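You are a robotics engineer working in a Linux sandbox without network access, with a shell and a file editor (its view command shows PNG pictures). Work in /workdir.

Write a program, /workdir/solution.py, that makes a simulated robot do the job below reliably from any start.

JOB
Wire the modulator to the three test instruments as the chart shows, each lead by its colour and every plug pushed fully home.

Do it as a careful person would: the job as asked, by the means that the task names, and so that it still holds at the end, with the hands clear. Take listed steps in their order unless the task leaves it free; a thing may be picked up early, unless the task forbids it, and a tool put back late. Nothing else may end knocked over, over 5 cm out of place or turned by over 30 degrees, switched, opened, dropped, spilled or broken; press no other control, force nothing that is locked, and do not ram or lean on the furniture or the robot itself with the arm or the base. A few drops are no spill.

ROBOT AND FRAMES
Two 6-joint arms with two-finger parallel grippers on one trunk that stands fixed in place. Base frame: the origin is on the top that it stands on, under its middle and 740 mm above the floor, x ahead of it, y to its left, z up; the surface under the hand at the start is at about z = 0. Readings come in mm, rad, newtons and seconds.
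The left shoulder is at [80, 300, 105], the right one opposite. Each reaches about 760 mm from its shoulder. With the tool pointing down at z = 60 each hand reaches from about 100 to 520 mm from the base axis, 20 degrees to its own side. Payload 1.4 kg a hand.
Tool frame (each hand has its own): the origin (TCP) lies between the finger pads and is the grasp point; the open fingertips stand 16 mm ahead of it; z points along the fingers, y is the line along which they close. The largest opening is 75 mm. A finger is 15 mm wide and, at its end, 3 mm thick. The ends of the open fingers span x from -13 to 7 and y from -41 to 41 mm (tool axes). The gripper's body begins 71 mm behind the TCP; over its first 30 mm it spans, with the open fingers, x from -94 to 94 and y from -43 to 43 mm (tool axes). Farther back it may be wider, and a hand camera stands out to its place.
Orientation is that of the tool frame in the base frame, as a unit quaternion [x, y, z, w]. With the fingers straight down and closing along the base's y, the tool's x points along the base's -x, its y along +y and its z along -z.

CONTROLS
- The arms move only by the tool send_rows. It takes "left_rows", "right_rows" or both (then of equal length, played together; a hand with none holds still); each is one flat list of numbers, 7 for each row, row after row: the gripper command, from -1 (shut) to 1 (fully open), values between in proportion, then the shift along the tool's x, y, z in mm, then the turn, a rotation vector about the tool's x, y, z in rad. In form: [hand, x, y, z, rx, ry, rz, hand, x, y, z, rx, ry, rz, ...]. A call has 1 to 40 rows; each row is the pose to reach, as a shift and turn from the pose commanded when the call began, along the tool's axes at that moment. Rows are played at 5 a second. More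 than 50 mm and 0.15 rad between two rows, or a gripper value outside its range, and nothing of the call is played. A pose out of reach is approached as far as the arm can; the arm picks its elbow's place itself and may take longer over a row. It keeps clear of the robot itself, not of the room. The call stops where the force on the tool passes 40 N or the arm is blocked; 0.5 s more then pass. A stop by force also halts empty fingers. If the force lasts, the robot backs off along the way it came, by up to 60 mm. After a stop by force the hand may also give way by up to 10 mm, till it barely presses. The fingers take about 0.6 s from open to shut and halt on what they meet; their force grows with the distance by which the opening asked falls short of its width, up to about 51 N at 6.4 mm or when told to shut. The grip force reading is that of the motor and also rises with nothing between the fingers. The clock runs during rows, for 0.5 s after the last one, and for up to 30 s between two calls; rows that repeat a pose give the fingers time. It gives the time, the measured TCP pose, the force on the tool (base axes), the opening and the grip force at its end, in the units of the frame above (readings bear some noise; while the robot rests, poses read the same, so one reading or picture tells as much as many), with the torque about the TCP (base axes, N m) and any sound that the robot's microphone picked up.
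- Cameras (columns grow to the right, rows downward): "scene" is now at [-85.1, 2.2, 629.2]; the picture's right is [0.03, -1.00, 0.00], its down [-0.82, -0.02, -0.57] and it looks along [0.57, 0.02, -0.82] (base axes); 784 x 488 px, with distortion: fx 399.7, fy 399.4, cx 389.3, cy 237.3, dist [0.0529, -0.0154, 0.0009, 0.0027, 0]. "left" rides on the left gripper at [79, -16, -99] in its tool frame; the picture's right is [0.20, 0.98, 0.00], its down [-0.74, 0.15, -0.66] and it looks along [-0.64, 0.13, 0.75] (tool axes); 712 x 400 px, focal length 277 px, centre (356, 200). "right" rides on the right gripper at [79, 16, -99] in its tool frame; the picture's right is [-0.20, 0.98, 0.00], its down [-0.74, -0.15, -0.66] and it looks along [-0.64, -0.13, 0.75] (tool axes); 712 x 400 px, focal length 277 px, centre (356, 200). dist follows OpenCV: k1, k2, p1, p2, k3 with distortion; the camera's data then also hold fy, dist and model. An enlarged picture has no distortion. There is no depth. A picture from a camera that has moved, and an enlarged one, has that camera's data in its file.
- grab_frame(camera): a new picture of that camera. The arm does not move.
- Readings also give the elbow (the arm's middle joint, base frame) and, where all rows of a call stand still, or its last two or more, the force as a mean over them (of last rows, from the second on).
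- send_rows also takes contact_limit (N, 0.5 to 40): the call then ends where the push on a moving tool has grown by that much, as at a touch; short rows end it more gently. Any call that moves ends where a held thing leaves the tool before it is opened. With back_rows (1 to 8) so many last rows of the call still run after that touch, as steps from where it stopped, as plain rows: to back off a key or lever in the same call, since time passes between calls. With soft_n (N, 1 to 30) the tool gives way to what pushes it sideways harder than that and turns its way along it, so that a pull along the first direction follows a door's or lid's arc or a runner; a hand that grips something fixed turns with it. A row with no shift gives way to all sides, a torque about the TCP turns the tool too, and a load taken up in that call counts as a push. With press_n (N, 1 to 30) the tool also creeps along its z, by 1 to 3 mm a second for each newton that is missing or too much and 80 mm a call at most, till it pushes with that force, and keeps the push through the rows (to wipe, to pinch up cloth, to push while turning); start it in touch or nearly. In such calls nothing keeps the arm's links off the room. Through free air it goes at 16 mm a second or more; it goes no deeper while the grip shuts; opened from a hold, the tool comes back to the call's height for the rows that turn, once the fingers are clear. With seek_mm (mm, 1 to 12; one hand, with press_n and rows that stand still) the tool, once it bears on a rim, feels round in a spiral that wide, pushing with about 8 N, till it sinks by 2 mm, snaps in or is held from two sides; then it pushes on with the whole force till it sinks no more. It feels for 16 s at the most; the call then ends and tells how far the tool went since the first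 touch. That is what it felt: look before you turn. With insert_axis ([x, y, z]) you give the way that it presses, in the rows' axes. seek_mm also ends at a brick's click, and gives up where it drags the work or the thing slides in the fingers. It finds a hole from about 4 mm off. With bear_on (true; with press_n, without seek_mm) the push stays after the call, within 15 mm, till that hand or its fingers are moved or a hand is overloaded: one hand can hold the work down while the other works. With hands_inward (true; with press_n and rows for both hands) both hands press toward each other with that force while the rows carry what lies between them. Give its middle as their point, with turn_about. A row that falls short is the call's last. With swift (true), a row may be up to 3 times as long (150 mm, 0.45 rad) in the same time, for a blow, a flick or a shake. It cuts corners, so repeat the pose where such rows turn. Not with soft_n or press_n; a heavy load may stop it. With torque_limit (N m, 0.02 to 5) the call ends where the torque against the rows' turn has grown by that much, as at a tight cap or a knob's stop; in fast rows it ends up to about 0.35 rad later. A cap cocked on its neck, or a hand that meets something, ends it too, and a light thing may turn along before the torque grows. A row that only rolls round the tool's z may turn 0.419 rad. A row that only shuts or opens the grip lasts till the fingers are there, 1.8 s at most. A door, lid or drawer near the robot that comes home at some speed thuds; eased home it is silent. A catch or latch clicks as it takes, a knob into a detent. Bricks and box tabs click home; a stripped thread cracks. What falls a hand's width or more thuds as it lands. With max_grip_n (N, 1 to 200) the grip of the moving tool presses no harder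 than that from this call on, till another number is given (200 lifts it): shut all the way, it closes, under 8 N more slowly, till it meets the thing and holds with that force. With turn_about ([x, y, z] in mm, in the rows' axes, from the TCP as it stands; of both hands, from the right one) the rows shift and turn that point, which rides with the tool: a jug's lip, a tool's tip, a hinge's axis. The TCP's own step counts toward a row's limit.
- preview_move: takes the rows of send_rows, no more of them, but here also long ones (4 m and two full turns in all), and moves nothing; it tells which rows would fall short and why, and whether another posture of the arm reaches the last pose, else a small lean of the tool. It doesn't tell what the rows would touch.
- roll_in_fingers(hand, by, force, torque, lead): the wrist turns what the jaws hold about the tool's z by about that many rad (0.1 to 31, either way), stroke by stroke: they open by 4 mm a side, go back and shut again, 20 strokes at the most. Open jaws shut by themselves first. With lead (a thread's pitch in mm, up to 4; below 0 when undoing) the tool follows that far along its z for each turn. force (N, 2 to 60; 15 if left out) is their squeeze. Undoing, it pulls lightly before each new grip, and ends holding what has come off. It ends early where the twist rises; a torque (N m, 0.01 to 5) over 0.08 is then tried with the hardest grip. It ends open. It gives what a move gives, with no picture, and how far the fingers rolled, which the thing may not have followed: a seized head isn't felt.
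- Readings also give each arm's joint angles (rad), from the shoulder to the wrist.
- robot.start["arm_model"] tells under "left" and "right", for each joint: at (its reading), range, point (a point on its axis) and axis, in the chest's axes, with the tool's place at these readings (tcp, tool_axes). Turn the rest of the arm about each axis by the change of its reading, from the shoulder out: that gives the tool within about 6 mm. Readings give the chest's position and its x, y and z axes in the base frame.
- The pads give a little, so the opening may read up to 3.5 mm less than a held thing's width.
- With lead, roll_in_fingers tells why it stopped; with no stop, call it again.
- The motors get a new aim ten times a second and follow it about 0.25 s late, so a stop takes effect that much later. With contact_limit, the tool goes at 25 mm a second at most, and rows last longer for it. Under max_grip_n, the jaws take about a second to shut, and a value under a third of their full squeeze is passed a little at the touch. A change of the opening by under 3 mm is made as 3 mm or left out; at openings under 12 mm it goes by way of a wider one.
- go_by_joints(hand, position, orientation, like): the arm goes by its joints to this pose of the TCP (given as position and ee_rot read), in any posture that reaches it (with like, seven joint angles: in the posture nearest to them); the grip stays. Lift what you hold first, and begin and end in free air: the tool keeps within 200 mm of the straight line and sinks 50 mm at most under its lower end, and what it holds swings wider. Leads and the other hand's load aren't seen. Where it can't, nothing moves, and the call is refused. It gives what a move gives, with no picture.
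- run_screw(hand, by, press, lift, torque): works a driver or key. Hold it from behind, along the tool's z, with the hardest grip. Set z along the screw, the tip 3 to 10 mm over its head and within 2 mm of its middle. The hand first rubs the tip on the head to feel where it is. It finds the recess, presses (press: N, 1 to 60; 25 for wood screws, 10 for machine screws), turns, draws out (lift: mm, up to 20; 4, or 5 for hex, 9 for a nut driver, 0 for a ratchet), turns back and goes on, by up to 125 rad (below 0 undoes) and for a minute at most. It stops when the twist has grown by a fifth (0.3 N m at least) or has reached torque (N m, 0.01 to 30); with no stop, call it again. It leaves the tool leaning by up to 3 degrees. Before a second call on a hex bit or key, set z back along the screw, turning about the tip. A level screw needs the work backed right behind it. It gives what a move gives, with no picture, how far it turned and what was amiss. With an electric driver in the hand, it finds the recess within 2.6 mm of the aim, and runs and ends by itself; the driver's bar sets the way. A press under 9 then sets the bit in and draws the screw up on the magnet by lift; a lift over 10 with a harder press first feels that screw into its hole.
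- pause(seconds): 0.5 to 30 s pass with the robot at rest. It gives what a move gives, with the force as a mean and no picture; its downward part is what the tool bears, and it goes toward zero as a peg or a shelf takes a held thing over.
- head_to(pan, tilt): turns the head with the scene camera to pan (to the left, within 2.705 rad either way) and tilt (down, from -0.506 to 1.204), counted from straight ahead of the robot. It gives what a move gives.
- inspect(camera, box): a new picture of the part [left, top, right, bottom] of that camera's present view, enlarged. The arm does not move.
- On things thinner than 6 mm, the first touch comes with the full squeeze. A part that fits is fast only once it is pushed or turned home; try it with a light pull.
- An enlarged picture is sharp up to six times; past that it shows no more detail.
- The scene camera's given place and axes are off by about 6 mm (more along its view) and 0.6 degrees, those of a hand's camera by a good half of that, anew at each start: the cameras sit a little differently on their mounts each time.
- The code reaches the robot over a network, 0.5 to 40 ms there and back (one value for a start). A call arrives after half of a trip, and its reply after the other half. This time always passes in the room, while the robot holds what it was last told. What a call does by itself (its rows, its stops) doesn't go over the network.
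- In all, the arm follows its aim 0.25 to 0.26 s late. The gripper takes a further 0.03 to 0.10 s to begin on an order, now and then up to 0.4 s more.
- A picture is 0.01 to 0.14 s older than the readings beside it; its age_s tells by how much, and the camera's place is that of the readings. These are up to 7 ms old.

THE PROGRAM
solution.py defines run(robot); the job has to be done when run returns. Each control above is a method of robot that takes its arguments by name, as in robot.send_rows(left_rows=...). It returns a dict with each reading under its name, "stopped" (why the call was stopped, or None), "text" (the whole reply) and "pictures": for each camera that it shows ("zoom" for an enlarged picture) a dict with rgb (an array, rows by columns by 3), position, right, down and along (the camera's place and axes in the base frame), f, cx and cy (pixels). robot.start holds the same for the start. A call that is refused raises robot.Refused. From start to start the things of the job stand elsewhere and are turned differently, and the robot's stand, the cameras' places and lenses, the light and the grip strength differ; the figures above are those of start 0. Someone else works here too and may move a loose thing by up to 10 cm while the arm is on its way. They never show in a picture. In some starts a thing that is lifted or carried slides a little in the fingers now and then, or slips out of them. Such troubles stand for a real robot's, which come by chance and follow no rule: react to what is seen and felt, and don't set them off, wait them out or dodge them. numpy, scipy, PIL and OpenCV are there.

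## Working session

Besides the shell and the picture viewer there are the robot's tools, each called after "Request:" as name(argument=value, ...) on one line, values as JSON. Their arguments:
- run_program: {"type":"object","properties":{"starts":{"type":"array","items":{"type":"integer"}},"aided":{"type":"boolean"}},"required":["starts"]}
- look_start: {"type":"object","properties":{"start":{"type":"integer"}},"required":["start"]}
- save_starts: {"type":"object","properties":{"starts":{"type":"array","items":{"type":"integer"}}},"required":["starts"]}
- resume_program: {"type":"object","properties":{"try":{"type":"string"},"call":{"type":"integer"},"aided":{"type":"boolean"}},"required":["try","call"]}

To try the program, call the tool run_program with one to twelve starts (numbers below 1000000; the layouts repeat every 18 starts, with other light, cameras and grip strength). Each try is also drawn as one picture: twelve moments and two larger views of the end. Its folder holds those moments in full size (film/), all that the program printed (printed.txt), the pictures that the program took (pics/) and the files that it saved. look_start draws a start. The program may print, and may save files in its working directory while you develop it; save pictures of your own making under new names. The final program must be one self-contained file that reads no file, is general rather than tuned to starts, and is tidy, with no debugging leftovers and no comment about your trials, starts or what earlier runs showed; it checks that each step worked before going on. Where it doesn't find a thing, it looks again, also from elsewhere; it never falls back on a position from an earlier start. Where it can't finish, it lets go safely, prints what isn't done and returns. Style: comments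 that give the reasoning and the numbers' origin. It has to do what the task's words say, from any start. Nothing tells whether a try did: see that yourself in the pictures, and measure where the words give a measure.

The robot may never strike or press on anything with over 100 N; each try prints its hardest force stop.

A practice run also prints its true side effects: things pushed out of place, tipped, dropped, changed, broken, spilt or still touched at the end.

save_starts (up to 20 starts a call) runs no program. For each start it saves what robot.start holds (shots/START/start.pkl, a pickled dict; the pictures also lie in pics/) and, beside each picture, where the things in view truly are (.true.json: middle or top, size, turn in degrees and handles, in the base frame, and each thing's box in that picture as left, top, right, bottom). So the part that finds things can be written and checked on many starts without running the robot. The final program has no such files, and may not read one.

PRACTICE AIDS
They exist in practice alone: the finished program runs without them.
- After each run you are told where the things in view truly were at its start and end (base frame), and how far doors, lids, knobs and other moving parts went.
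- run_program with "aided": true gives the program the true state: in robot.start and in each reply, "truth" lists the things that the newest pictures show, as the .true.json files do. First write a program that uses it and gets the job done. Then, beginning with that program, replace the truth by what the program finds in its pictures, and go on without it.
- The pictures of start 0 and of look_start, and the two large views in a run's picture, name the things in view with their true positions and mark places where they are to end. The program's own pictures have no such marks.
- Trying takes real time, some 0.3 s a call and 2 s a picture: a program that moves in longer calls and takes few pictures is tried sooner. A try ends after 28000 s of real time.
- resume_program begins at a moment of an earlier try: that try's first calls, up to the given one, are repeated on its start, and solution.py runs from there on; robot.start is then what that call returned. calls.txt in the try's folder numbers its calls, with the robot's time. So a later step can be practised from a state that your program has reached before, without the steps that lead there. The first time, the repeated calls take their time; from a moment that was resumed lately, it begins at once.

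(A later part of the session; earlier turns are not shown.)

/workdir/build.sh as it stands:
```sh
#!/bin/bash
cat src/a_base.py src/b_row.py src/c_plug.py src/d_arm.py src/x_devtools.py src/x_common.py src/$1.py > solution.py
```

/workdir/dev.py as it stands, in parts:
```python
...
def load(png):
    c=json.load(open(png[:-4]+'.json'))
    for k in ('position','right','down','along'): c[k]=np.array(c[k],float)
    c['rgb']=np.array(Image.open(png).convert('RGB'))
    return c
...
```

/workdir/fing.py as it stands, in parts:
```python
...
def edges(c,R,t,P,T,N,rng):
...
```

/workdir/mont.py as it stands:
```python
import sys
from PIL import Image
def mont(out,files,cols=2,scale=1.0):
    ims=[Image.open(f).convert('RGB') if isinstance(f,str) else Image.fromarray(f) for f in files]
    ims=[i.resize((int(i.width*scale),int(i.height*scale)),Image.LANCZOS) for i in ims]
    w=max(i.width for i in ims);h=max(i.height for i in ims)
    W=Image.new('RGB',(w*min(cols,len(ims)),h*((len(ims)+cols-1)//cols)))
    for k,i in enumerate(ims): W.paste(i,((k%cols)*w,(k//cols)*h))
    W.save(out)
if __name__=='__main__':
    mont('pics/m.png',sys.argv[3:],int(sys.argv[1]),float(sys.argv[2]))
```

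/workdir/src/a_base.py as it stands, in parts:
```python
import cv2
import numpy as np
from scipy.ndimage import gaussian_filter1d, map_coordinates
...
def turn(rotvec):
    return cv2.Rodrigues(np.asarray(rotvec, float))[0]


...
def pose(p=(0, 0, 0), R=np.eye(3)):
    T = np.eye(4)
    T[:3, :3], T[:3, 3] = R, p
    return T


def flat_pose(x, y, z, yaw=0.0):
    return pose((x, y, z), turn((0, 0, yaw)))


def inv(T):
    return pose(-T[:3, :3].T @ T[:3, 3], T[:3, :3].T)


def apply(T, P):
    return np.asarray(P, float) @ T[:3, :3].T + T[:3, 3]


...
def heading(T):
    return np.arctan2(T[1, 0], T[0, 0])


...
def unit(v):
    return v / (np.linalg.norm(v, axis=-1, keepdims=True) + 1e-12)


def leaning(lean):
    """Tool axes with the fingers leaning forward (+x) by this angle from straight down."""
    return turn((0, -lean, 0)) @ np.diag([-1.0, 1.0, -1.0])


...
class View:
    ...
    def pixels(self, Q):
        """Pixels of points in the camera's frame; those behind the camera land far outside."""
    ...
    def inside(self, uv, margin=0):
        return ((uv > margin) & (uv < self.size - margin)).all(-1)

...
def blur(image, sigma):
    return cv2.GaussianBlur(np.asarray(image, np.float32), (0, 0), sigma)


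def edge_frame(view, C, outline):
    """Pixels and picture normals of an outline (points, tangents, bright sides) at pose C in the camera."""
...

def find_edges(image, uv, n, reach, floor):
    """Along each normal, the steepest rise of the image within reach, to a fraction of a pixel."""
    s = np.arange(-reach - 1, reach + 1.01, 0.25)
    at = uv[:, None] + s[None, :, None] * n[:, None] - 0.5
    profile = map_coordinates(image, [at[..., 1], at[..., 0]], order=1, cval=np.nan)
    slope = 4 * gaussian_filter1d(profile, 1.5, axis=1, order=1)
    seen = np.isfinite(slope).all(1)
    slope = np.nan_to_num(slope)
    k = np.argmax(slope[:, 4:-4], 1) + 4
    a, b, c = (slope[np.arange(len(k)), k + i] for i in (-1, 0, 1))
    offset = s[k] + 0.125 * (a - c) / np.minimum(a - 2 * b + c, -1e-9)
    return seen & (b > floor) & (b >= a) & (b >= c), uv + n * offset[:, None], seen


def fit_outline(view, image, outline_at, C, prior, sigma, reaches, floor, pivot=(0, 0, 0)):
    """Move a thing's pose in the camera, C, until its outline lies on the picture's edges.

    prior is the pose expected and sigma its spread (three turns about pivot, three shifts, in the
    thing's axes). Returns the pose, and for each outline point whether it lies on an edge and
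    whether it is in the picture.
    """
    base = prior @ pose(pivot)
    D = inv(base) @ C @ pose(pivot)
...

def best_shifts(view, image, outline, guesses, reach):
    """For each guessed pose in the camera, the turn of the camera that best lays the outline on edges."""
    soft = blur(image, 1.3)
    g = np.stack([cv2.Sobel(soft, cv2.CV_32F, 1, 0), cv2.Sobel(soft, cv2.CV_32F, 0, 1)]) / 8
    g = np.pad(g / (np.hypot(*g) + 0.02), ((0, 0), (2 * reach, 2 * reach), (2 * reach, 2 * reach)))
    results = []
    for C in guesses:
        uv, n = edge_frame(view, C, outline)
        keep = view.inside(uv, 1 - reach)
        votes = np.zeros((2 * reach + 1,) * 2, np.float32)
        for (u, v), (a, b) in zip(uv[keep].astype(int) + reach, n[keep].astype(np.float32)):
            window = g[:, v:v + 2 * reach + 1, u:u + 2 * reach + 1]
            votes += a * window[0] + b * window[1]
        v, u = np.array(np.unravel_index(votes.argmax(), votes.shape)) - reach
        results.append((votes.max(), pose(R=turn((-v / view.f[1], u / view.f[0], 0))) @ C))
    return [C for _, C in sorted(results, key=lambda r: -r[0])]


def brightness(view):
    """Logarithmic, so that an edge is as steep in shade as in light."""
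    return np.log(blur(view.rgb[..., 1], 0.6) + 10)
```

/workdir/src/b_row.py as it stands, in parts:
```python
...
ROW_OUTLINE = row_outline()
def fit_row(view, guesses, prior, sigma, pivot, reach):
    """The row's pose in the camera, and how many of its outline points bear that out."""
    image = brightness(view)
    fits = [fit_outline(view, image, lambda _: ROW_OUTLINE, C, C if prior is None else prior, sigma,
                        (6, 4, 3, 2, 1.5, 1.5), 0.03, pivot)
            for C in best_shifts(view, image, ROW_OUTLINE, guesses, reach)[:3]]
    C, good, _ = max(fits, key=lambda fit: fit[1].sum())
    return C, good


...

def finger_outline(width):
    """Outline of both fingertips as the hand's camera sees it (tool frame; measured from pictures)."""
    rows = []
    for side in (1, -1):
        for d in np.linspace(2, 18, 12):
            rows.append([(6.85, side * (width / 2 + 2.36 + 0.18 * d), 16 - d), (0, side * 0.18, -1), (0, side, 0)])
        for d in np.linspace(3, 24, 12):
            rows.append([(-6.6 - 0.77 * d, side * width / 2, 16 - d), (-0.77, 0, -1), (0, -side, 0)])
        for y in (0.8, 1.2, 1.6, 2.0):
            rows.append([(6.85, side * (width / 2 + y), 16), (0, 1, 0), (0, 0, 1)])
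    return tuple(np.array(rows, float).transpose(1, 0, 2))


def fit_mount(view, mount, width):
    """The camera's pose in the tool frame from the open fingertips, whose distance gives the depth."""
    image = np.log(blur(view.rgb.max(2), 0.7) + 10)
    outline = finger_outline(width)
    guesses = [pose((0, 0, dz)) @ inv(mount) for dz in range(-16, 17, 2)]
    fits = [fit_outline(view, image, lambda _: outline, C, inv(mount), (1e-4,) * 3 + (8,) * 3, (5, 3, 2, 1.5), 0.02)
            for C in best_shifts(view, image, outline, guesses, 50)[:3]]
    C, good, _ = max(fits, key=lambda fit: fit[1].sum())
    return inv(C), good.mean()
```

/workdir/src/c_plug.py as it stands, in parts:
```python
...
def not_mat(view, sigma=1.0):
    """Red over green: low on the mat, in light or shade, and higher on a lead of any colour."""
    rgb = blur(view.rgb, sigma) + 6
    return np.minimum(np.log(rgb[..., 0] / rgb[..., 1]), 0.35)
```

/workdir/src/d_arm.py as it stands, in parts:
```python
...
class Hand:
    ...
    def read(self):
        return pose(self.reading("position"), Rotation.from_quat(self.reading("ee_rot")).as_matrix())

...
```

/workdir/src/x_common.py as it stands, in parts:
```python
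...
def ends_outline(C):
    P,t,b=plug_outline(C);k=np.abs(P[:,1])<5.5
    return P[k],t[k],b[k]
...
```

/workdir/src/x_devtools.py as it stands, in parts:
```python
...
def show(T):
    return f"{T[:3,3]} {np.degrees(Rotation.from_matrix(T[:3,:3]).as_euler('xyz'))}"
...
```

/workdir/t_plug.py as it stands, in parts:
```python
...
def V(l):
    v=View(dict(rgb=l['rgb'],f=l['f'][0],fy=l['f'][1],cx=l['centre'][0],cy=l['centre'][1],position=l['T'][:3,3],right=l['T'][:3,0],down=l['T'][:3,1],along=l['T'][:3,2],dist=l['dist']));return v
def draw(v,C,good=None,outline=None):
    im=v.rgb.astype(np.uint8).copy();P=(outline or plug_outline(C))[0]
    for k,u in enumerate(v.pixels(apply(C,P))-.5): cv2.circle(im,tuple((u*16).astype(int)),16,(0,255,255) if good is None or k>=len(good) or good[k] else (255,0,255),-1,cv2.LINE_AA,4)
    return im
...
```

```bash
cd /workdir; cut -c1-160 runs/016_start0/printed.txt
```

```text
sight 222 [ 0.3  3.1 -0.6] [-1.3  0.1  2.6]
sight 308 [ 1.5 -2.9  0.4] [ 1.8 -1.  -1.6]
===== red left [360.0, 318.0, 7.0] -22.0 call 19 0.6786870259106972
hover [ 6.6  2.3 -1.4] [ 1.4 -1.6  0.8] 0.7027027027027027
low [ 5.5  2.5 -0.9] [ 0.3 -1.   1. ] 0.8
down [0.8 1.3 1. ] [ 0.2 -0.5 -0. ] [ 2.7 -2.2  6.1]
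grip 12.8 51.2 [1. 3. 1.] [ 0.6 -0.8 -0.2]
held0 [-0.8  0.  -0.9] [0. 0. 0.]
held [-0.8  0.  -0.6] [-0.2 -0.6  0. ] 0.7058823529411765
line [-16.2  -1.5  -1. ] [ 0.   0.5 -0.4] F [-2.8  1.3 -0.2] w 12.8 []
line [-10.7  -1.4   0.5] [-0.1  0.1 -0. ] F [-3.1  2.5  0.5] w 12.8 []
line [-6.7  2.1 -0.2] [0.2 0.2 0.2] F [ 0.  -0.8 -0.1] w 12.8 []
line [-4.6  0.7  0.5] [ 0.2 -0.1  0.1] F [-3.   2.7 -0.3] w 12.8 []
    true [421.0, 62.0, 41.0] -90.0 90
adv -0.3 [-1.3 -0.3 -1. ] [-0.1  0.  -0.1] F [-1.4  0.8 -0.5] w 12.8 []
adv -0.4 [ 1.8 -1.2  1.4] [-0.3 -0.3 -0. ] F [-4.1  3.5 -0.3] w 12.8 []
adv 2.1 [ 2.3  0.1 -0.6] [ 0.3  0.4 -0.1] F [-4.6  1.9  1.4] w 12.8 []
adv 4.4 [ 3.   0.1 -0.8] [ 0.1  0.7 -0.4] F [-2.5 -1.7  4.8] w 12.8 []
adv 7.4 [ 3.   0.1 -0.8] [ 0.1  0.7 -0.4] F [-6.8 -0.6  4.5] w 12.8 []
    true [428.0, 61.0, 40.0] -91.0 90
push 5 [6.2 0.3 0.5] [-0.  -0.4  0. ] F [-6.9  0.6  3. ] w 12.8 []
push 10 [8.7 1.  1.3] [ 0.1 -0.5  0.1] F [-16.7   2.4   0.9] w 12.8 []
push 15 [13.9  1.1  2. ] [ 0.3 -0.8  0.5] F [-19.1   2.5  -0.8] w 12.8 ['heard: snap']
relax [10.2 -0.7  0.2] [-0.1 -0.2 -0.2] F [ 0.  -1.7  0.3] w 12.8 []
    true [436.0, 61.0, 40.0] -90.0 91
open [10.1 -1.9  0.3] [-0.  -0.2 -0.3] F [-0.1  0.2  0.1] w 25.8 []
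    true [436.0, 61.0, 40.0] -90.0 90
===== red right [382.0, -169.0, 7.0] -102.0 call 62 0.7116152114579437
hover [ 1.6 -3.1 -2. ] [ 0.1  0.4 -0. ] 0.8108108108108109
low [ 1.3 -2.3 -2.7] [ 0.1 -0.1  0.3] 0.7676767676767676
down [-0.1 -0.1  0.7] [ 0.3 -0.1  0.1] [-2.1  0.9  6. ]
grip 12.8 51.3 [ 0.4 -2.7  0.9] [-0.5 -0.2 -0.2]
held0 [ 0.1  0.  -0.7] [0. 0. 0.]
held [ 0.3  0.  -0.8] [ 0.4  1.5 -0. ] 0.7647058823529411
line [-17.2   0.6   0.3] [0.  1.  0.6] F [-1.9 -1.9 -0.5] w 12.8 []
line [-11.4   1.4  -0.3] [0.2 0.1 0.1] F [-2.6 -1.4 -0.3] w 12.8 []
line [-5.9 -0.3  1.2] [ 0.1 -0.1 -0.1] F [-3.6 -1.6  0.1] w 12.8 []
line [-5.   0.2 -0.3] [-0.  -0.  -0.1] F [-2.4 -1.8 -0.5] w 12.8 []
    true [421.0, -103.0, 40.0] -90.0 90
adv 0.0 [-2.  -1.4 -0.2] [-0.2 -0.2 -0.2] F [-2.7 -1.9 -0.4] w 12.8 []
adv -0.2 [ 1.2 -0.1 -0.1] [-0.2  0.4  0.2] F [-4.4 -2.4 -0.6] w 12.8 []
adv 2.5 [ 1.5 -0.  -0.2] [-0.2  0.2  0.2] F [-5.6 -1.9  1.5] w 12.8 []
adv 4.5 [ 2.5 -0.  -0.4] [-0.3  0.4  0.3] F [-8.6 -2.1  4.4] w 12.8 []
adv 7.0 [ 3.   0.  -0.5] [-0.4  0.5  0.2] F [-10.6  -2.6   6.7] w 12.8 []
    true [429.0, -103.0, 40.0] -90.0 89
push 5 [ 5.8 -0.1  0.8] [ 0.1 -0.3  0. ] F [-13.2  -1.9   2.1] w 12.8 []
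push 10 [11.5 -0.3  1.8] [ 0.7 -0.8 -0.5] F [-12.6  -1.7   1.9] w 12.8 ['heard: snap']
relax [9.5 0.8 0.8] [ 0.1 -0.2  0.3] F [-0.8 -0.3  0.3] w 12.8 []
    true [436.0, -103.0, 40.0] -90.0 90
open [9.2 1.6 0.9] [ 0.2 -0.2  0.4] F [-2.  -1.1 -0.5] w 25.8 []
    true [436.0, -103.0, 40.0] -90.0 90
===== black left [280.0, 208.0, 7.0] -14.0 call 104 -1.0
===== black right [332.0, -255.0, 7.0] -159.0 call 105 0.3268215478955192
hover [ 9.4 -2.5 -4.4] [-1.6 -3.4 -0.9] 0.5087719298245614
low [11.2 -4.4 -2.5] [-0.8 -2.6 -1.7] 0.47474747474747475
down [0.6 0.5 3.4] [-0.1 -0.5  0.4] [-3.1  2.3 12.2]
grip 13.0 51.0 [ 1.2 -0.7  3.5] [-0.3 -0.7  0.4]
held0 [-0.6  0.  -3.5] [0. 0. 0.]
held [-0.9  0.  -2.3] [ 0.3 -4.1 -0. ] 0.5294117647058824
line [-15.   -1.   -0.3] [ 0.1  0.2 -0.8] F [-2.9 -0.2 -0.4] w 13.0 []
line [-10.5  -0.4  -0.2] [-0.1  0.1  0.4] F [-2.9 -0.7 -0.8] w 13.0 []
line [-7.4  0.5  0.2] [-0.1  0.1  0.4] F [-3.4 -1.6 -1. ] w 13.0 []
line [-4.6  0.1 -0.5] [ 0.  -0.2  0.1] F [-1.2 -0.1 -0.3] w 13.0 []
    true [412.0, -184.0, 43.0] -90.0 87
adv -1.1 [-0.5  1.   0.9] [ 0.1 -0.4 -0. ] F [-3.1 -0.7 -0.9] w 13.0 []
adv -1.2 [ 2.6 -1.3  0.2] [ 0.1 -0.  -0.4] F [-3.4 -0.7 -0.6] w 13.0 []
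adv -2.1 [6.5 0.2 1.1] [ 0.2  0.2 -0.3] F [-3.  -0.7 -1.7] w 13.0 []
adv -1.1 [ 8.5 -0.3 -1.4] [-0.1  0.4  0.2] F [-3.3 -0.6 -0.3] w 13.0 []
adv 0.9 [ 9.5  0.1 -0.9] [-0.1  0.4  0.1] F [-2.7  0.2 -0.6] w 13.0 []
adv 3.4 [10.   0.1 -1.9] [-0.   0.3  0.1] F [-0.6  1.8 -1.2] w 13.0 []
adv 6.0 [10.4  0.1 -2.2] [-0.1  1.   0.1] F [-4.7 -1.9 -1.5] w 13.0 []
adv 8.5 [10.9  0.1 -2.2] [-0.1  0.8  0.2] F [-1.1  2.2  0. ] w 13.0 []
    true [428.0, -184.0, 42.0] -90.0 86
push 5 [13.7  0.4 -0.9] [ 0.2 -0.4  0.1] F [-7.2 -1.1 -3.8] w 13.0 []
push 10 [16.2  0.5 -0.5] [ 0.1 -0.3  0.1] F [-13.3  -2.8  -4.4] w 13.0 []
push 15 [17.8  0.   0.3] [-0.2 -0.1 -0.1] F [-13.2   0.9  -4. ] w 13.0 []
push 20 [19.4  0.3  1.2] [-0.2 -0.5  0.1] F [-20.9  -2.   -6.1] w 13.0 []
push 25 [15.6  0.2 -2.5] [0.1 0.8 0. ] F [ 0.2  1.8 -3.4] w 13.0 ['stops so far: 1, the hardest at 40 N', 'stopped in row 4 (right hand): the force on the tool 
push 30 [16.5  0.2 -1.1] [ 0.2 -0.  -0.2] F [ 0.5  1.9 -2.1] w 13.0 ['stops so far: 1, the hardest at 40 N']
push 35 [17.9  0.2  0.1] [ 0.  -0.6 -0.1] F [-4.1  2.8 -3.4] w 13.0 ['stops so far: 1, the hardest at 40 N']
push 40 [18.9 -0.3  0.3] [ 0.1 -0.4 -0.1] F [-12.4   1.4  -4.7] w 13.0 ['stops so far: 1, the hardest at 40 N']
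push 45 [20.4 -0.1  0.8] [ 0.1 -0.5 -0.3] F [-28.   -2.6  -7. ] w 13.0 ['stops so far: 1, the hardest at 40 N']
relax [0.2 2.7 3.6] [ 0.4 -1.6 -0.1] F [4.  0.4 0.3] w 12.8 ['stops so far: 1, the hardest at 40 N']
    true [418.0, -183.0, 46.0] -90.0 87
```

```bash
cd /workdir; cat > t_find.py <<'E'
exec(open('t_plug.py').read().split("if __name__")[0]+open('src/x_common.py').read())
import sys
L=pickle.load(open(sys.argv[1]+'/log.pkl','rb'));ims=[]
for l in L:
    if l['tag']=='find': ims.append(draw(V(l),l['C'],l['good'])[::-1,::-1])
    elif l['tag']=='held': ims.append(draw(V(l),l['C'],l['good'],ends_outline(l['C']))[::-1,::-1])
    elif l['tag']=='push': ims.append(l['rgb'][::-1,::-1])
mont('pics/m.png',ims[int(sys.argv[2]):int(sys.argv[3])],2,1)
E
python3 t_find.py runs/016_start0 6 12
```

```text
(no output)
```

View /workdir/pics/m.png

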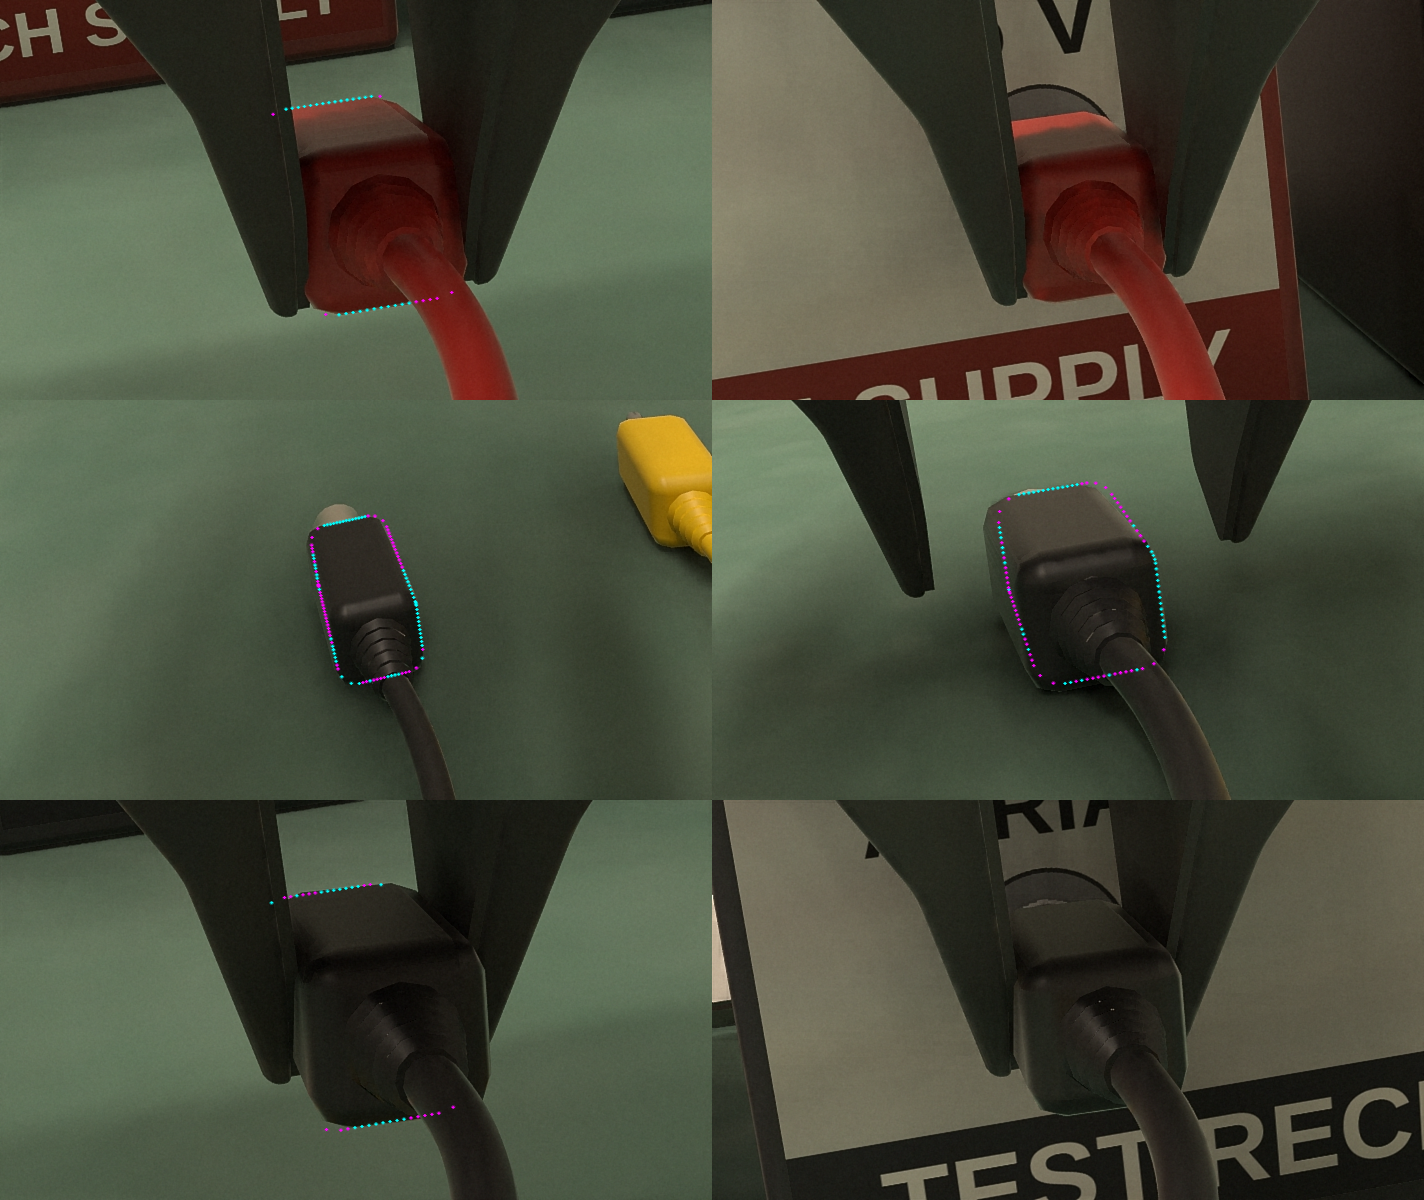

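```bash
cd /workdir; cat > t_e.py <<'E'
exec(open('t_plug.py').read().split("if __name__")[0]+open('src/x_common.py').read())
L=[l for l in pickle.load(open('runs/016_start0/log.pkl','rb')) if l['tag'] in('find','held') and l['name']=='black']
ims=[]
for l in L:
    v=V(l);g=np.log(blur(v.rgb,1.2)+10)
    gx,gy=cv2.Sobel(g,cv2.CV_32F,1,0)/8,cv2.Sobel(g,cv2.CV_32F,0,1)/8
    m=np.sqrt((gx**2+gy**2).mean(2))
    c=(slice(None),slice(130,600))
    ims+=[(255*(v.rgb/160).clip(0,1)**.5).astype(np.uint8)[c][::-1,::-1],np.dstack([(255*m/(m+.02)).astype(np.uint8)]*3)[c][::-1,::-1],np.dstack([np.clip(not_mat(v,1.5)*500+200,0,255).astype(np.uint8)]*3)[c][::-1,::-1]]
mont('pics/m.png',ims,3,1)
E
python3 t_e.py
```

```text
(no output)
```

View /workdir/pics/m.png

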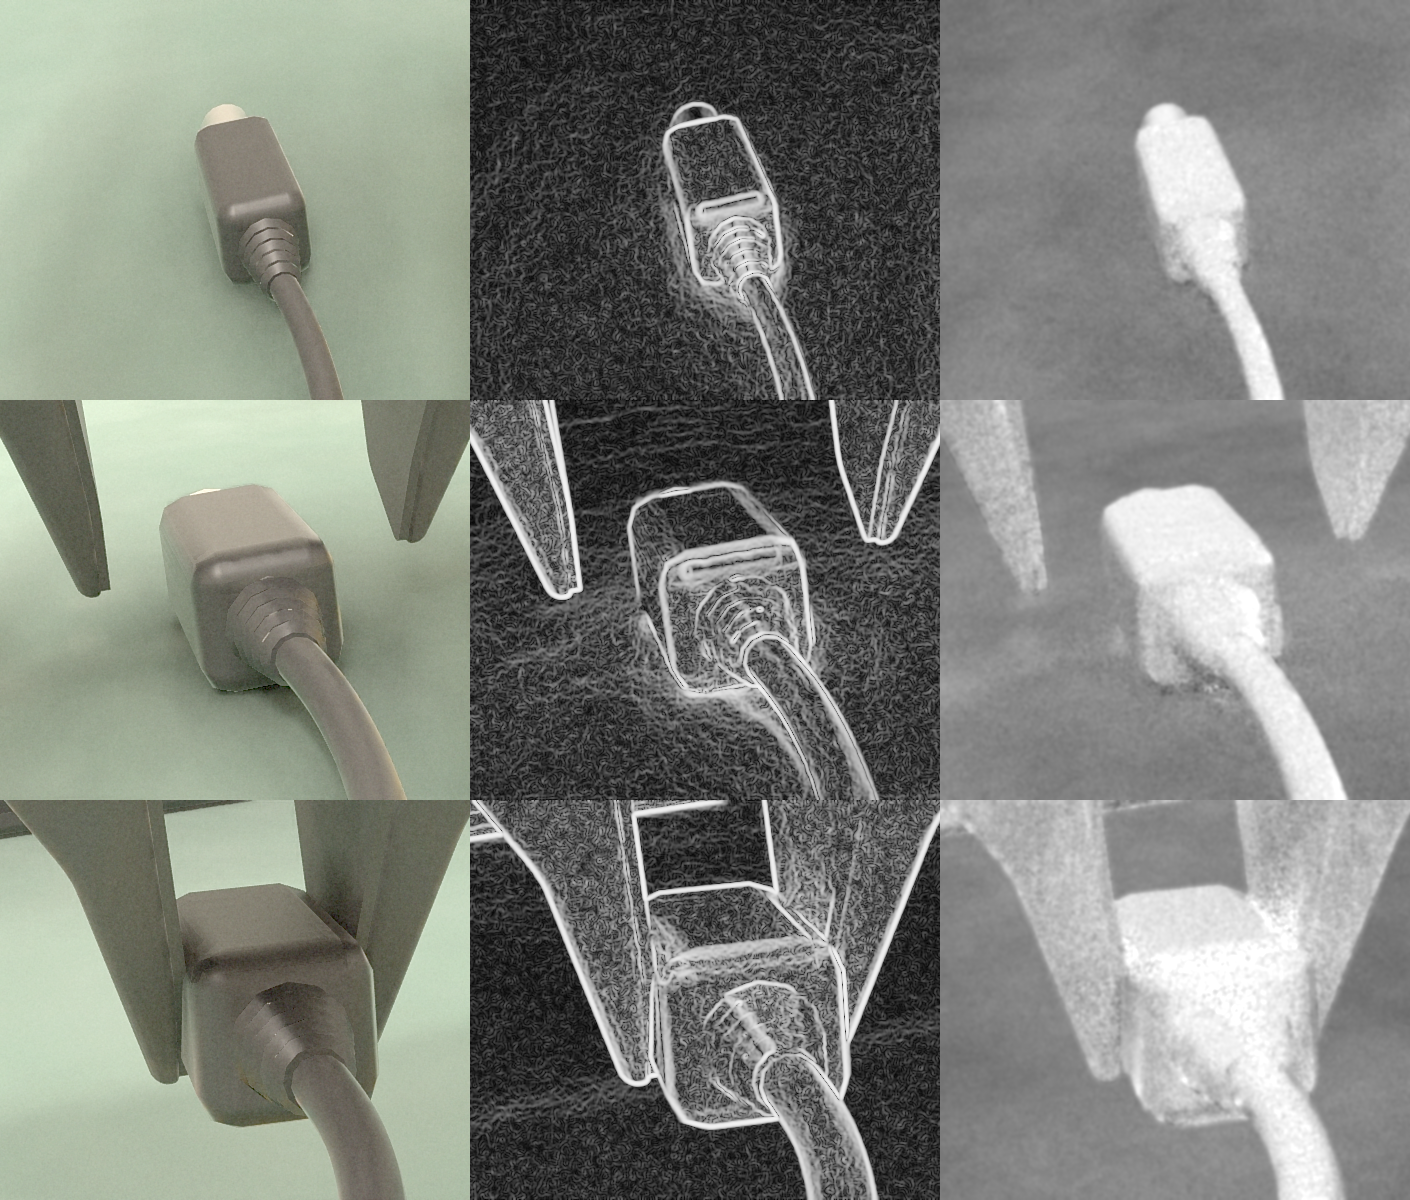

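```bash
cd /workdir; python3 - <<'E'
s=open('src/a_base.py').read()
a=s.index('def find_edges');b=s.index('def fit_outline')
s=s[:a]+'''def edge_strength(image, uv, n, s):
    """How steeply the image changes at distances s along each normal.

    In an image of one channel only a rise counts. In a colour image any change does, and neighbouring
    profiles are averaged against the grain.
    """
    along = np.arange(-3, 4, 1.5) if image.ndim == 3 else np.zeros(1)
    at = uv[:, None, None] + s[:, None, None] * n[:, None, None] + along[:, None] * n[:, None, None, ::-1] * (-1, 1) - 0.5
    profiles = [map_coordinates(channel, [at[..., 1], at[..., 0]], order=1, cval=np.nan).mean(2)
                for channel in np.atleast_3d(image).transpose(2, 0, 1)]
    slopes = gaussian_filter1d(profiles, 1.5, axis=2, order=1) / (s[1] - s[0])
    return np.sqrt((slopes ** 2).mean(0)) if image.ndim == 3 else slopes[0]


def find_edges(image, uv, n, reach, floor):
    """Along each normal, the clearest edge within reach, to a fraction of a pixel."""
    s = np.arange(-reach - 1, reach + 1.01, 0.25)
    slope = edge_strength(image, uv, n, s)
    seen = np.isfinite(slope).all(1)
    slope = np.nan_to_num(slope)
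    k = np.argmax(slope[:, 4:-4], 1) + 4
    a, b, c = (slope[np.arange(len(k)), k + i] for i in (-1, 0, 1))
    offset = s[k] + 0.125 * (a - c) / np.minimum(a - 2 * b + c, -1e-9)
    return seen & (b > floor) & (b >= a) & (b >= c), uv + n * offset[:, None], seen


'''+s[b:]
open('src/a_base.py','w').write(s)
E
cat > t_mesh.py <<'E'
exec(open('t_plug.py').read().split("if __name__")[0]+open('src/x_common.py').read())
import itertools
old=plug_outline
def verts(Lb,r,kind,H=7):
    if kind==0: D=[d for d in itertools.product((0,1),repeat=3) if any(d)]
    elif kind==1: D=[d for d in itertools.product((0,1),repeat=3) if sum(d)==1]
    elif kind in(2,3,4):
        A=np.linspace(0,np.pi/2,kind+1);D=[(np.sin(a),np.cos(a)*np.cos(b),np.cos(a)*np.sin(b)) for a in A for b in A]
    elif kind in(5,6):
        A=np.linspace(0,np.pi/2,kind-2);D=[(np.cos(a)*np.cos(b),np.cos(a)*np.sin(b),np.sin(a)) for a in A for b in A]
    elif kind==7: D=[d for d in itertools.product((0,.5,1),repeat=3) if max(d)==1]
    D=unit(np.array(D,float));o=np.array([Lb/2,H,H])-r+r*D
    return np.concatenate([o*s for s in itertools.product((1,-1),repeat=3)])-(Lb/2,0,0)
def make(Vx):
    def outline(C):
        Q=apply(C,Vx);xy=(1000*Q[:,:2]/Q[:,2:]).astype(np.float32);k=cv2.convexHull(xy,returnPoints=False)[:,0];k=np.r_[k,k[0]]
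        m=np.r_[0,np.cumsum(np.linalg.norm(np.diff(xy[k],axis=0),axis=1))];s=(np.arange(120)+.5)/120*m[-1];i=np.searchsorted(m,s)-1
        a,b=Vx[k[i]],Vx[k[i+1]];P=a+(b-a)*((s-m[i])/(m[i+1]-m[i]))[:,None]
        return P,unit(b-a),unit(Vx.mean(0)-P)
    return outline
if __name__=='__main__':
  W=[]
  for l in pickle.load(open('runs/010_start0/log.pkl','rb')):
    if l['tag'] in('hover2','low','down') and 'black' not in l['name']:
        v=V(l);im=not_mat(v);C0=inv(v.T)@l['P'];G=best_shifts(v,im*4,old(C0),[C0],100)[0]
        W.append((v,fit_outline(v,im,old,G,G,(.03,.03,.1,10,10,10),(16,10,6,4,3,2),.01,(-13,0,0))[0]))
  W+=[(V(l),l['C']) for l in pickle.load(open('runs/016_start0/log.pkl','rb')) if l['tag']=='find' and l['name']=='red']
  IM=[np.log(blur(v.rgb,.7)+10) for v,C in W];print(len(W))
  R=[]
  for kind in range(8):
    for r in (1.5,2,2.5,3):
      for Lb in (28,):
        o=make(verts(Lb,r,kind));e=[]
        for (v,C),im in zip(W,IM):
            C,good,_=fit_outline(v,im,o,C,C,(.05,.05,.1,10,10,10),(5,3,2,1.5),.012,(-14,0,0));e.append(good.mean())
        R.append((np.mean(e),kind,r,Lb));
  for r in sorted(R)[::-1][:12]: print(r)
E
time python3 t_mesh.py
```

```text
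10
(np.float64(0.7916666666666666), 0, 3, 28)
(np.float64(0.7866666666666667), 3, 3, 28)
(np.float64(0.7841666666666667), 5, 3, 28)
(np.float64(0.7758333333333333), 6, 3, 28)
(np.float64(0.7750000000000001), 2, 3, 28)
(np.float64(0.7708333333333333), 7, 3, 28)
(np.float64(0.7533333333333333), 4, 3, 28)
(np.float64(0.6833333333333333), 1, 2, 28)
(np.float64(0.6791666666666667), 6, 2.5, 28)
(np.float64(0.6783333333333333), 0, 2.5, 28)
(np.float64(0.6766666666666665), 3, 2.5, 28)
(np.float64(0.675), 2, 2.5, 28)
real	0m11.030s
user	0m11.028s
sys	0m0.172s
```

```bash
cd /workdir; python3 - <<'E'
s=open('t_mesh.py').read()
s=s.replace("for kind in range(8):\n    for r in (1.5,2,2.5,3):\n      for Lb in (28,):","for kind in (0,1,2,3,5,7):\n    for r in ((2.8,3.1,3.4) if kind!=1 else (1.7,2,2.3)):\n      for Lb in (27,28,29,30):")
s+='''
  _,kind,r,Lb=max(R);o=make(verts(Lb,r,kind));ims=[]
  for (v,C),im in list(zip(W,IM))[-4:]:
    C,good,_=fit_outline(v,im,o,C,C,(.05,.05,.1,10,10,10),(5,3,2,1.5),.012,(-14,0,0));u=v.pixels(apply(C,(-14,0,0))).astype(int)
    big=cv2.resize((255*(v.rgb/255)**.6).astype(np.uint8),None,fx=3,fy=3,interpolation=cv2.INTER_CUBIC)
    for p,g in zip(v.pixels(apply(C,o(C)[0]))*3-.5,good): cv2.circle(big,tuple((p*16).astype(int)),16,(0,255,255) if g else (255,0,255),-1,cv2.LINE_AA,4)
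    ims.append(big[max(0,3*u[1]-350):3*u[1]+350,max(0,3*u[0]-350):3*u[0]+350][::-1,::-1])
  mont('pics/m.png',ims,2,1)
'''
open('t_mesh.py','w').write(s)
E
time python3 t_mesh.py
```

```text
10
(np.float64(0.79), 3, 3.1, 28)
(np.float64(0.7875000000000001), 7, 3.4, 28)
(np.float64(0.7841666666666667), 7, 3.1, 28)
(np.float64(0.7825), 2, 2.8, 28)
(np.float64(0.7825), 0, 3.1, 28)
(np.float64(0.7783333333333333), 2, 2.8, 27)
(np.float64(0.7758333333333334), 0, 3.1, 29)
(np.float64(0.7716666666666667), 3, 3.4, 27)
(np.float64(0.7708333333333333), 3, 3.4, 28)
(np.float64(0.7691666666666668), 0, 3.1, 27)
(np.float64(0.7691666666666667), 0, 2.8, 28)
(np.float64(0.7675000000000001), 0, 2.8, 27)
real	0m20.445s
user	0m20.524s
sys	0m0.124s
```

View /workdir/pics/m.png

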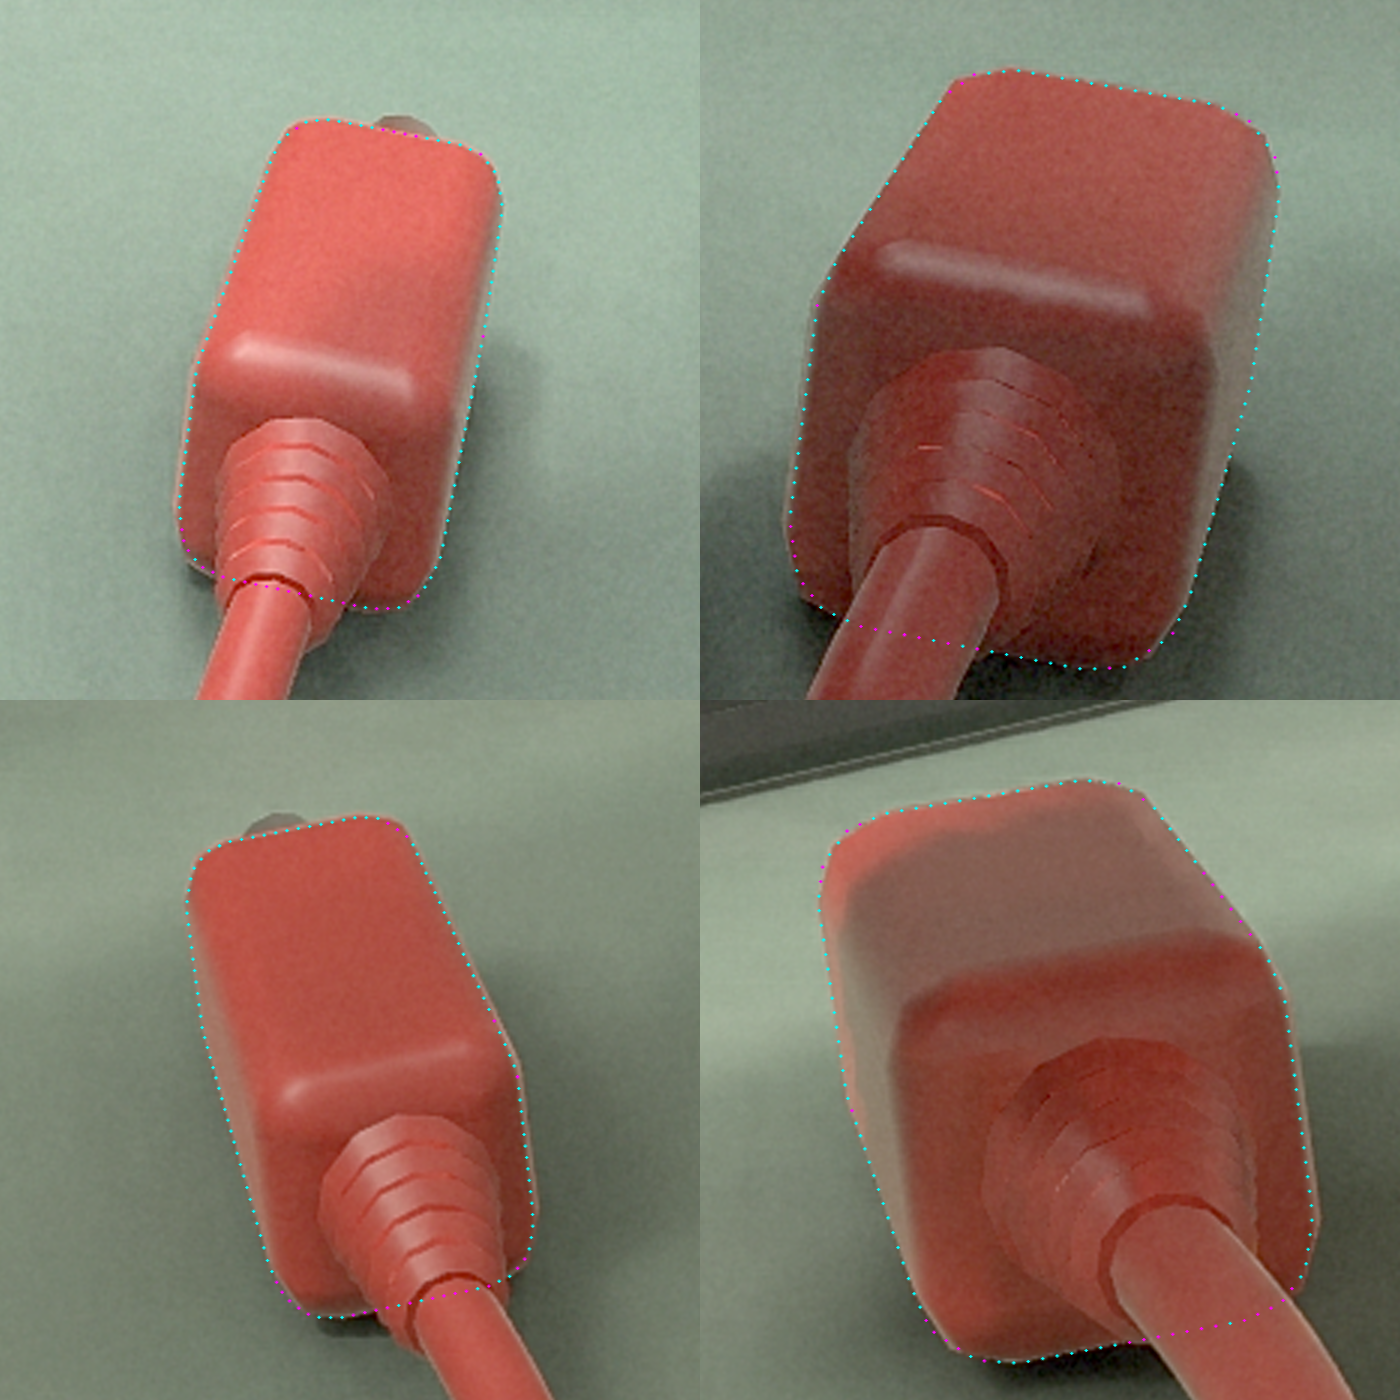

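```bash
cd /workdir; python3 - <<'E'
s=open('src/a_base.py').read()
a=s.index('def best_shifts');b=s.index('def brightness')
s=s[:a]+'''def best_shifts(view, image, outline_at, guesses, reach):
    """For each guessed pose in the camera, the turn of the camera that best lays the outline on edges."""
    soft = blur(image, 1.3)
    g = (cv2.Sobel(soft, cv2.CV_32F, 1, 0) + 1j * cv2.Sobel(soft, cv2.CV_32F, 0, 1)) / 8
    # Squaring a direction as a complex number makes a rise and a fall count alike.
    power = 2 if image.ndim == 3 else 1
    g = (g ** 2).mean(2) / ((np.abs(g) ** 2).mean(2) + 0.012 ** 2) if power == 2 else g / (np.abs(g) + 0.02)
    g = np.pad([g.real, g.imag], ((0, 0), (2 * reach, 2 * reach), (2 * reach, 2 * reach))).astype(np.float32)
    results = []
    for C in guesses:
        uv, n = edge_frame(view, C, outline_at(C))
        keep = view.inside(uv, 1 - reach)
        votes = np.zeros((2 * reach + 1,) * 2, np.float32)
        for (u, v), d in zip(uv[keep].astype(int) + reach, (n[keep] @ (1, 1j)) ** power):
            window = g[:, v:v + 2 * reach + 1, u:u + 2 * reach + 1]
            votes += float(d.real) * window[0] + float(d.imag) * window[1]
        v, u = np.array(np.unravel_index(votes.argmax(), votes.shape)) - reach
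        results.append((votes.max(), pose(R=turn((-v / view.f[1], u / view.f[0], 0))) @ C))
    return [C for _, C in sorted(results, key=lambda r: -r[0])]


'''+s[b:]
s=s.replace("import cv2\n","from itertools import product\n\nimport cv2\n",1)
open('src/a_base.py','w').write(s)
s=open('src/b_row.py').read()
s=s.replace("best_shifts(view, image, ROW_OUTLINE,","best_shifts(view, image, lambda _: ROW_OUTLINE,").replace("best_shifts(view, image, outline, guesses, 50)","best_shifts(view, image, lambda _: outline, guesses, 50)")
open('src/b_row.py','w').write(s)
E
cat > src/c_plug.py <<'E'


# ---------------------------------------------------------------- the plugs

# Plug frame: origin in the middle of the body's front face, x along the pin, z up. All four kinds have
# the same body, a box with faceted round edges, and differ in the pin (sizes measured from pictures).
BODY_LENGTH, BODY_HALF, BODY_ROUNDING = 28.0, 7.0, 3.0
PIN_LENGTH = {"yellow": 14.0, "white": 14.0, "red": 9.0, "black": 9.0}
MIDDLE = pose((-BODY_LENGTH / 2, 0, 0))


def body_vertices():
    facets = unit(np.array(list(product((0, 1), repeat=3))[1:], float))
    corner = np.array([BODY_LENGTH / 2, BODY_HALF, BODY_HALF]) + BODY_ROUNDING * (facets - 1)
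    return apply(MIDDLE, np.concatenate([corner * signs for signs in product((1, -1), repeat=3)]))


BODY = body_vertices()


def plug_outline(C, count=120):
    """Evenly spread points on the body's silhouette at pose C in the camera."""
    Q = apply(C, BODY)
    xy = (1000 * Q[:, :2] / Q[:, 2:]).astype(np.float32)
    hull = cv2.convexHull(xy, returnPoints=False)[:, 0]
    hull = np.r_[hull, hull[0]]
    marks = np.r_[0, np.cumsum(np.linalg.norm(np.diff(xy[hull], axis=0), axis=1))]
    s = (np.arange(count) + 0.5) / count * marks[-1]
    k = np.searchsorted(marks, s) - 1
    a, b = BODY[hull[k]], BODY[hull[k + 1]]
    P = a + (b - a) * ((s - marks[k]) / (marks[k + 1] - marks[k]))[:, None]
    return P, unit(b - a), unit(MIDDLE[:3, 3] - P)


def held_outline(C, mount):
    """The part of a held plug's silhouette that the finger on the camera's side does not hide."""
    outline = plug_outline(C)
    eye, P = mount[:3, 3], apply(mount @ C, outline[0])
    at_finger = eye + (P - eye) * ((np.sign(eye[1]) * BODY_HALF - eye[1]) / (P[:, 1] - eye[1]))[:, None]
    clear = (at_finger[:, 0] > FINGER_REAR + 1) | (at_finger[:, 2] > FINGER_END + 1)
    return tuple(part[clear] for part in outline)


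def about_middle(P, shift=(0, 0, 0), angles=(0, 0, 0)):
    return P @ MIDDLE @ pose(shift, Rotation.from_euler("xyz", angles).as_matrix()) @ inv(MIDDLE)


def laid_flat(P):
    return flat_pose(*(P @ MIDDLE)[:3, 3], heading(P)) @ inv(MIDDLE)


def fit_plug(view, guesses, prior, sigma, reach, outline_at=plug_outline):
    """The plug's pose in the camera and the share of its outline that lies on edges.

    The glossy sides mirror the mat, so the silhouette is told by its sharpness and not by its colour.
    """
    image = np.log(blur(view.rgb, 0.7) + 10)
    fits = [fit_outline(view, image, outline_at, C, prior, sigma, (7, 5, 3, 2, 2), 0.012, MIDDLE[:3, 3])
            for C in best_shifts(view, image, outline_at, guesses, reach)[:5]]
    C, good, _ = max(fits, key=lambda fit: fit[1].mean())
    return C, good.mean()
E
python3 - <<'E'
s=open('/workdir/src/b_row.py').read()
s=s.replace('''def finger_outline(width):''','''FINGER_REAR, FINGER_END = 6.85, 16.0      # tool x of the edge that faces the camera, tool z of the tips


def finger_outline(width):''').replace("(6.85, side","(FINGER_REAR, side").replace("16 - d)","FINGER_END - d)").replace("+ y), 16)","+ y), FINGER_END)")
open('/workdir/src/b_row.py','w').write(s)
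E
cat > t_find2.py <<'E'
exec(open('t_plug.py').read().split("if __name__")[0])
import time
GRASP=pose((-30,0,10),leaning(np.radians(40)))
ims=[]
for run in('010_start0','016_start0','011_start1'):
  for l in pickle.load(open(f'runs/{run}/log.pkl','rb')):
    v=V(l);t=time.time()
    if l['tag'] in('hover2','low','find'):
        C0=inv(v.T)@l['P']
        if v.T[2,3]>75: G=[about_middle(C0,angles=(0,p,a)) for a in np.arange(-.42,.43,.07) for p in(-.15,0,.15)]
        else: G=[about_middle(C0,(x,0,0),(0,p,a)) for a in (-.05,0,.05) for p in(-.05,0,.05) for x in(-8,-4,0,4)]
        C,g=fit_plug(v,G,C0,(.1,.1,.3,10,10,4),70);print(l['name'],show(inv(C0)@C),round(g,2),round(time.time()-t,2));ims.append(draw(v,C)[::-1,::-1])
    elif l['tag']=='held':
        C0=inv(l['mount'])@inv(GRASP);o=lambda C:held_outline(C,l['mount'])
        C,g=fit_plug(v,[about_middle(C0,(x,0,0),(0,p,0)) for x in range(-9,10,3) for p in np.arange(-.15,.16,.05)],C0,(.01,.1,.005,5,.1,3),60,o);print('held',l['name'],show(inv(C0)@C),round(g,2),round(time.time()-t,2));ims.append(draw(v,C,None,o(C))[::-1,::-1])
mont('pics/m.png',[i[:,140:580].copy() for i in ims[-12:]],4,1)
E
python3 t_find2.py
```

```text
yellow plug [ 1.9  0.7 -2.9] [-0.5 -0.9  0.4] 0.83 0.46
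white plug [ 1.6  1.1 -1.7] [ 0.4 -0.6  0.4] 0.95 0.44
red plug [ 5.2  2.2 -3.6] [ 0.4 -1.4  0.7] 0.88 0.38
red plug [ 3.7 -3.4 -5. ] [-0.1  4.4 -0.9] 0.74 0.32
black plug [ 6.1 -3.3 -5.2] [-1.  -2.  -0.4] 0.78 0.31
red plug [ 4.2  2.5 -3.3] [ 0.2 -1.2  0.7] 0.81 0.31
held red plug [ 1.9  0.2 -8. ] [-0.4 13.1  0.1] 0.47 0.3
held red plug [ 0.1  0.1 -1.3] [-0.6 -1.   0.1] 0.48 0.29
red [ 6.4  1.9 -1.4] [ 0.3 -1.6  0.7] 0.79 0.47
red [-1.8  0.2  1.1] [-0.1 -1.1 -0.2] 0.79 0.46
held red [-1.9  0.1 -0.3] [-0.9 -1.   0.1] 0.6 0.47
red [ 3.5 -3.4 -3.2] [-0.1 -0.1 -0.3] 0.84 0.49
red [-2.3  1.  -0.2] [-0.5  0.9  0.1] 0.8 0.47
held red [-0.1 -0.  -0.8] [ 0.4  1.5 -0.1] 0.68 0.46
black [ 3.1 -0.9 -1.1] [-0.4 -0.2  0.5] 0.78 0.49
black [-8.1  0.9  5.2] [-0.6 -1.2  1.4] 0.77 0.45
held black [-11.6  -0.1  -0.4] [ 1.4 -0.3 -0.1] 0.55 0.42
held yellow plug [ 3.1  0.3 -0.5] [ 0.2 -1.   0.4] 0.6 0.5
held yellow plug [ 3.3  0.3 -0.5] [-0.  -1.2  0.5] 0.61 0.5
```

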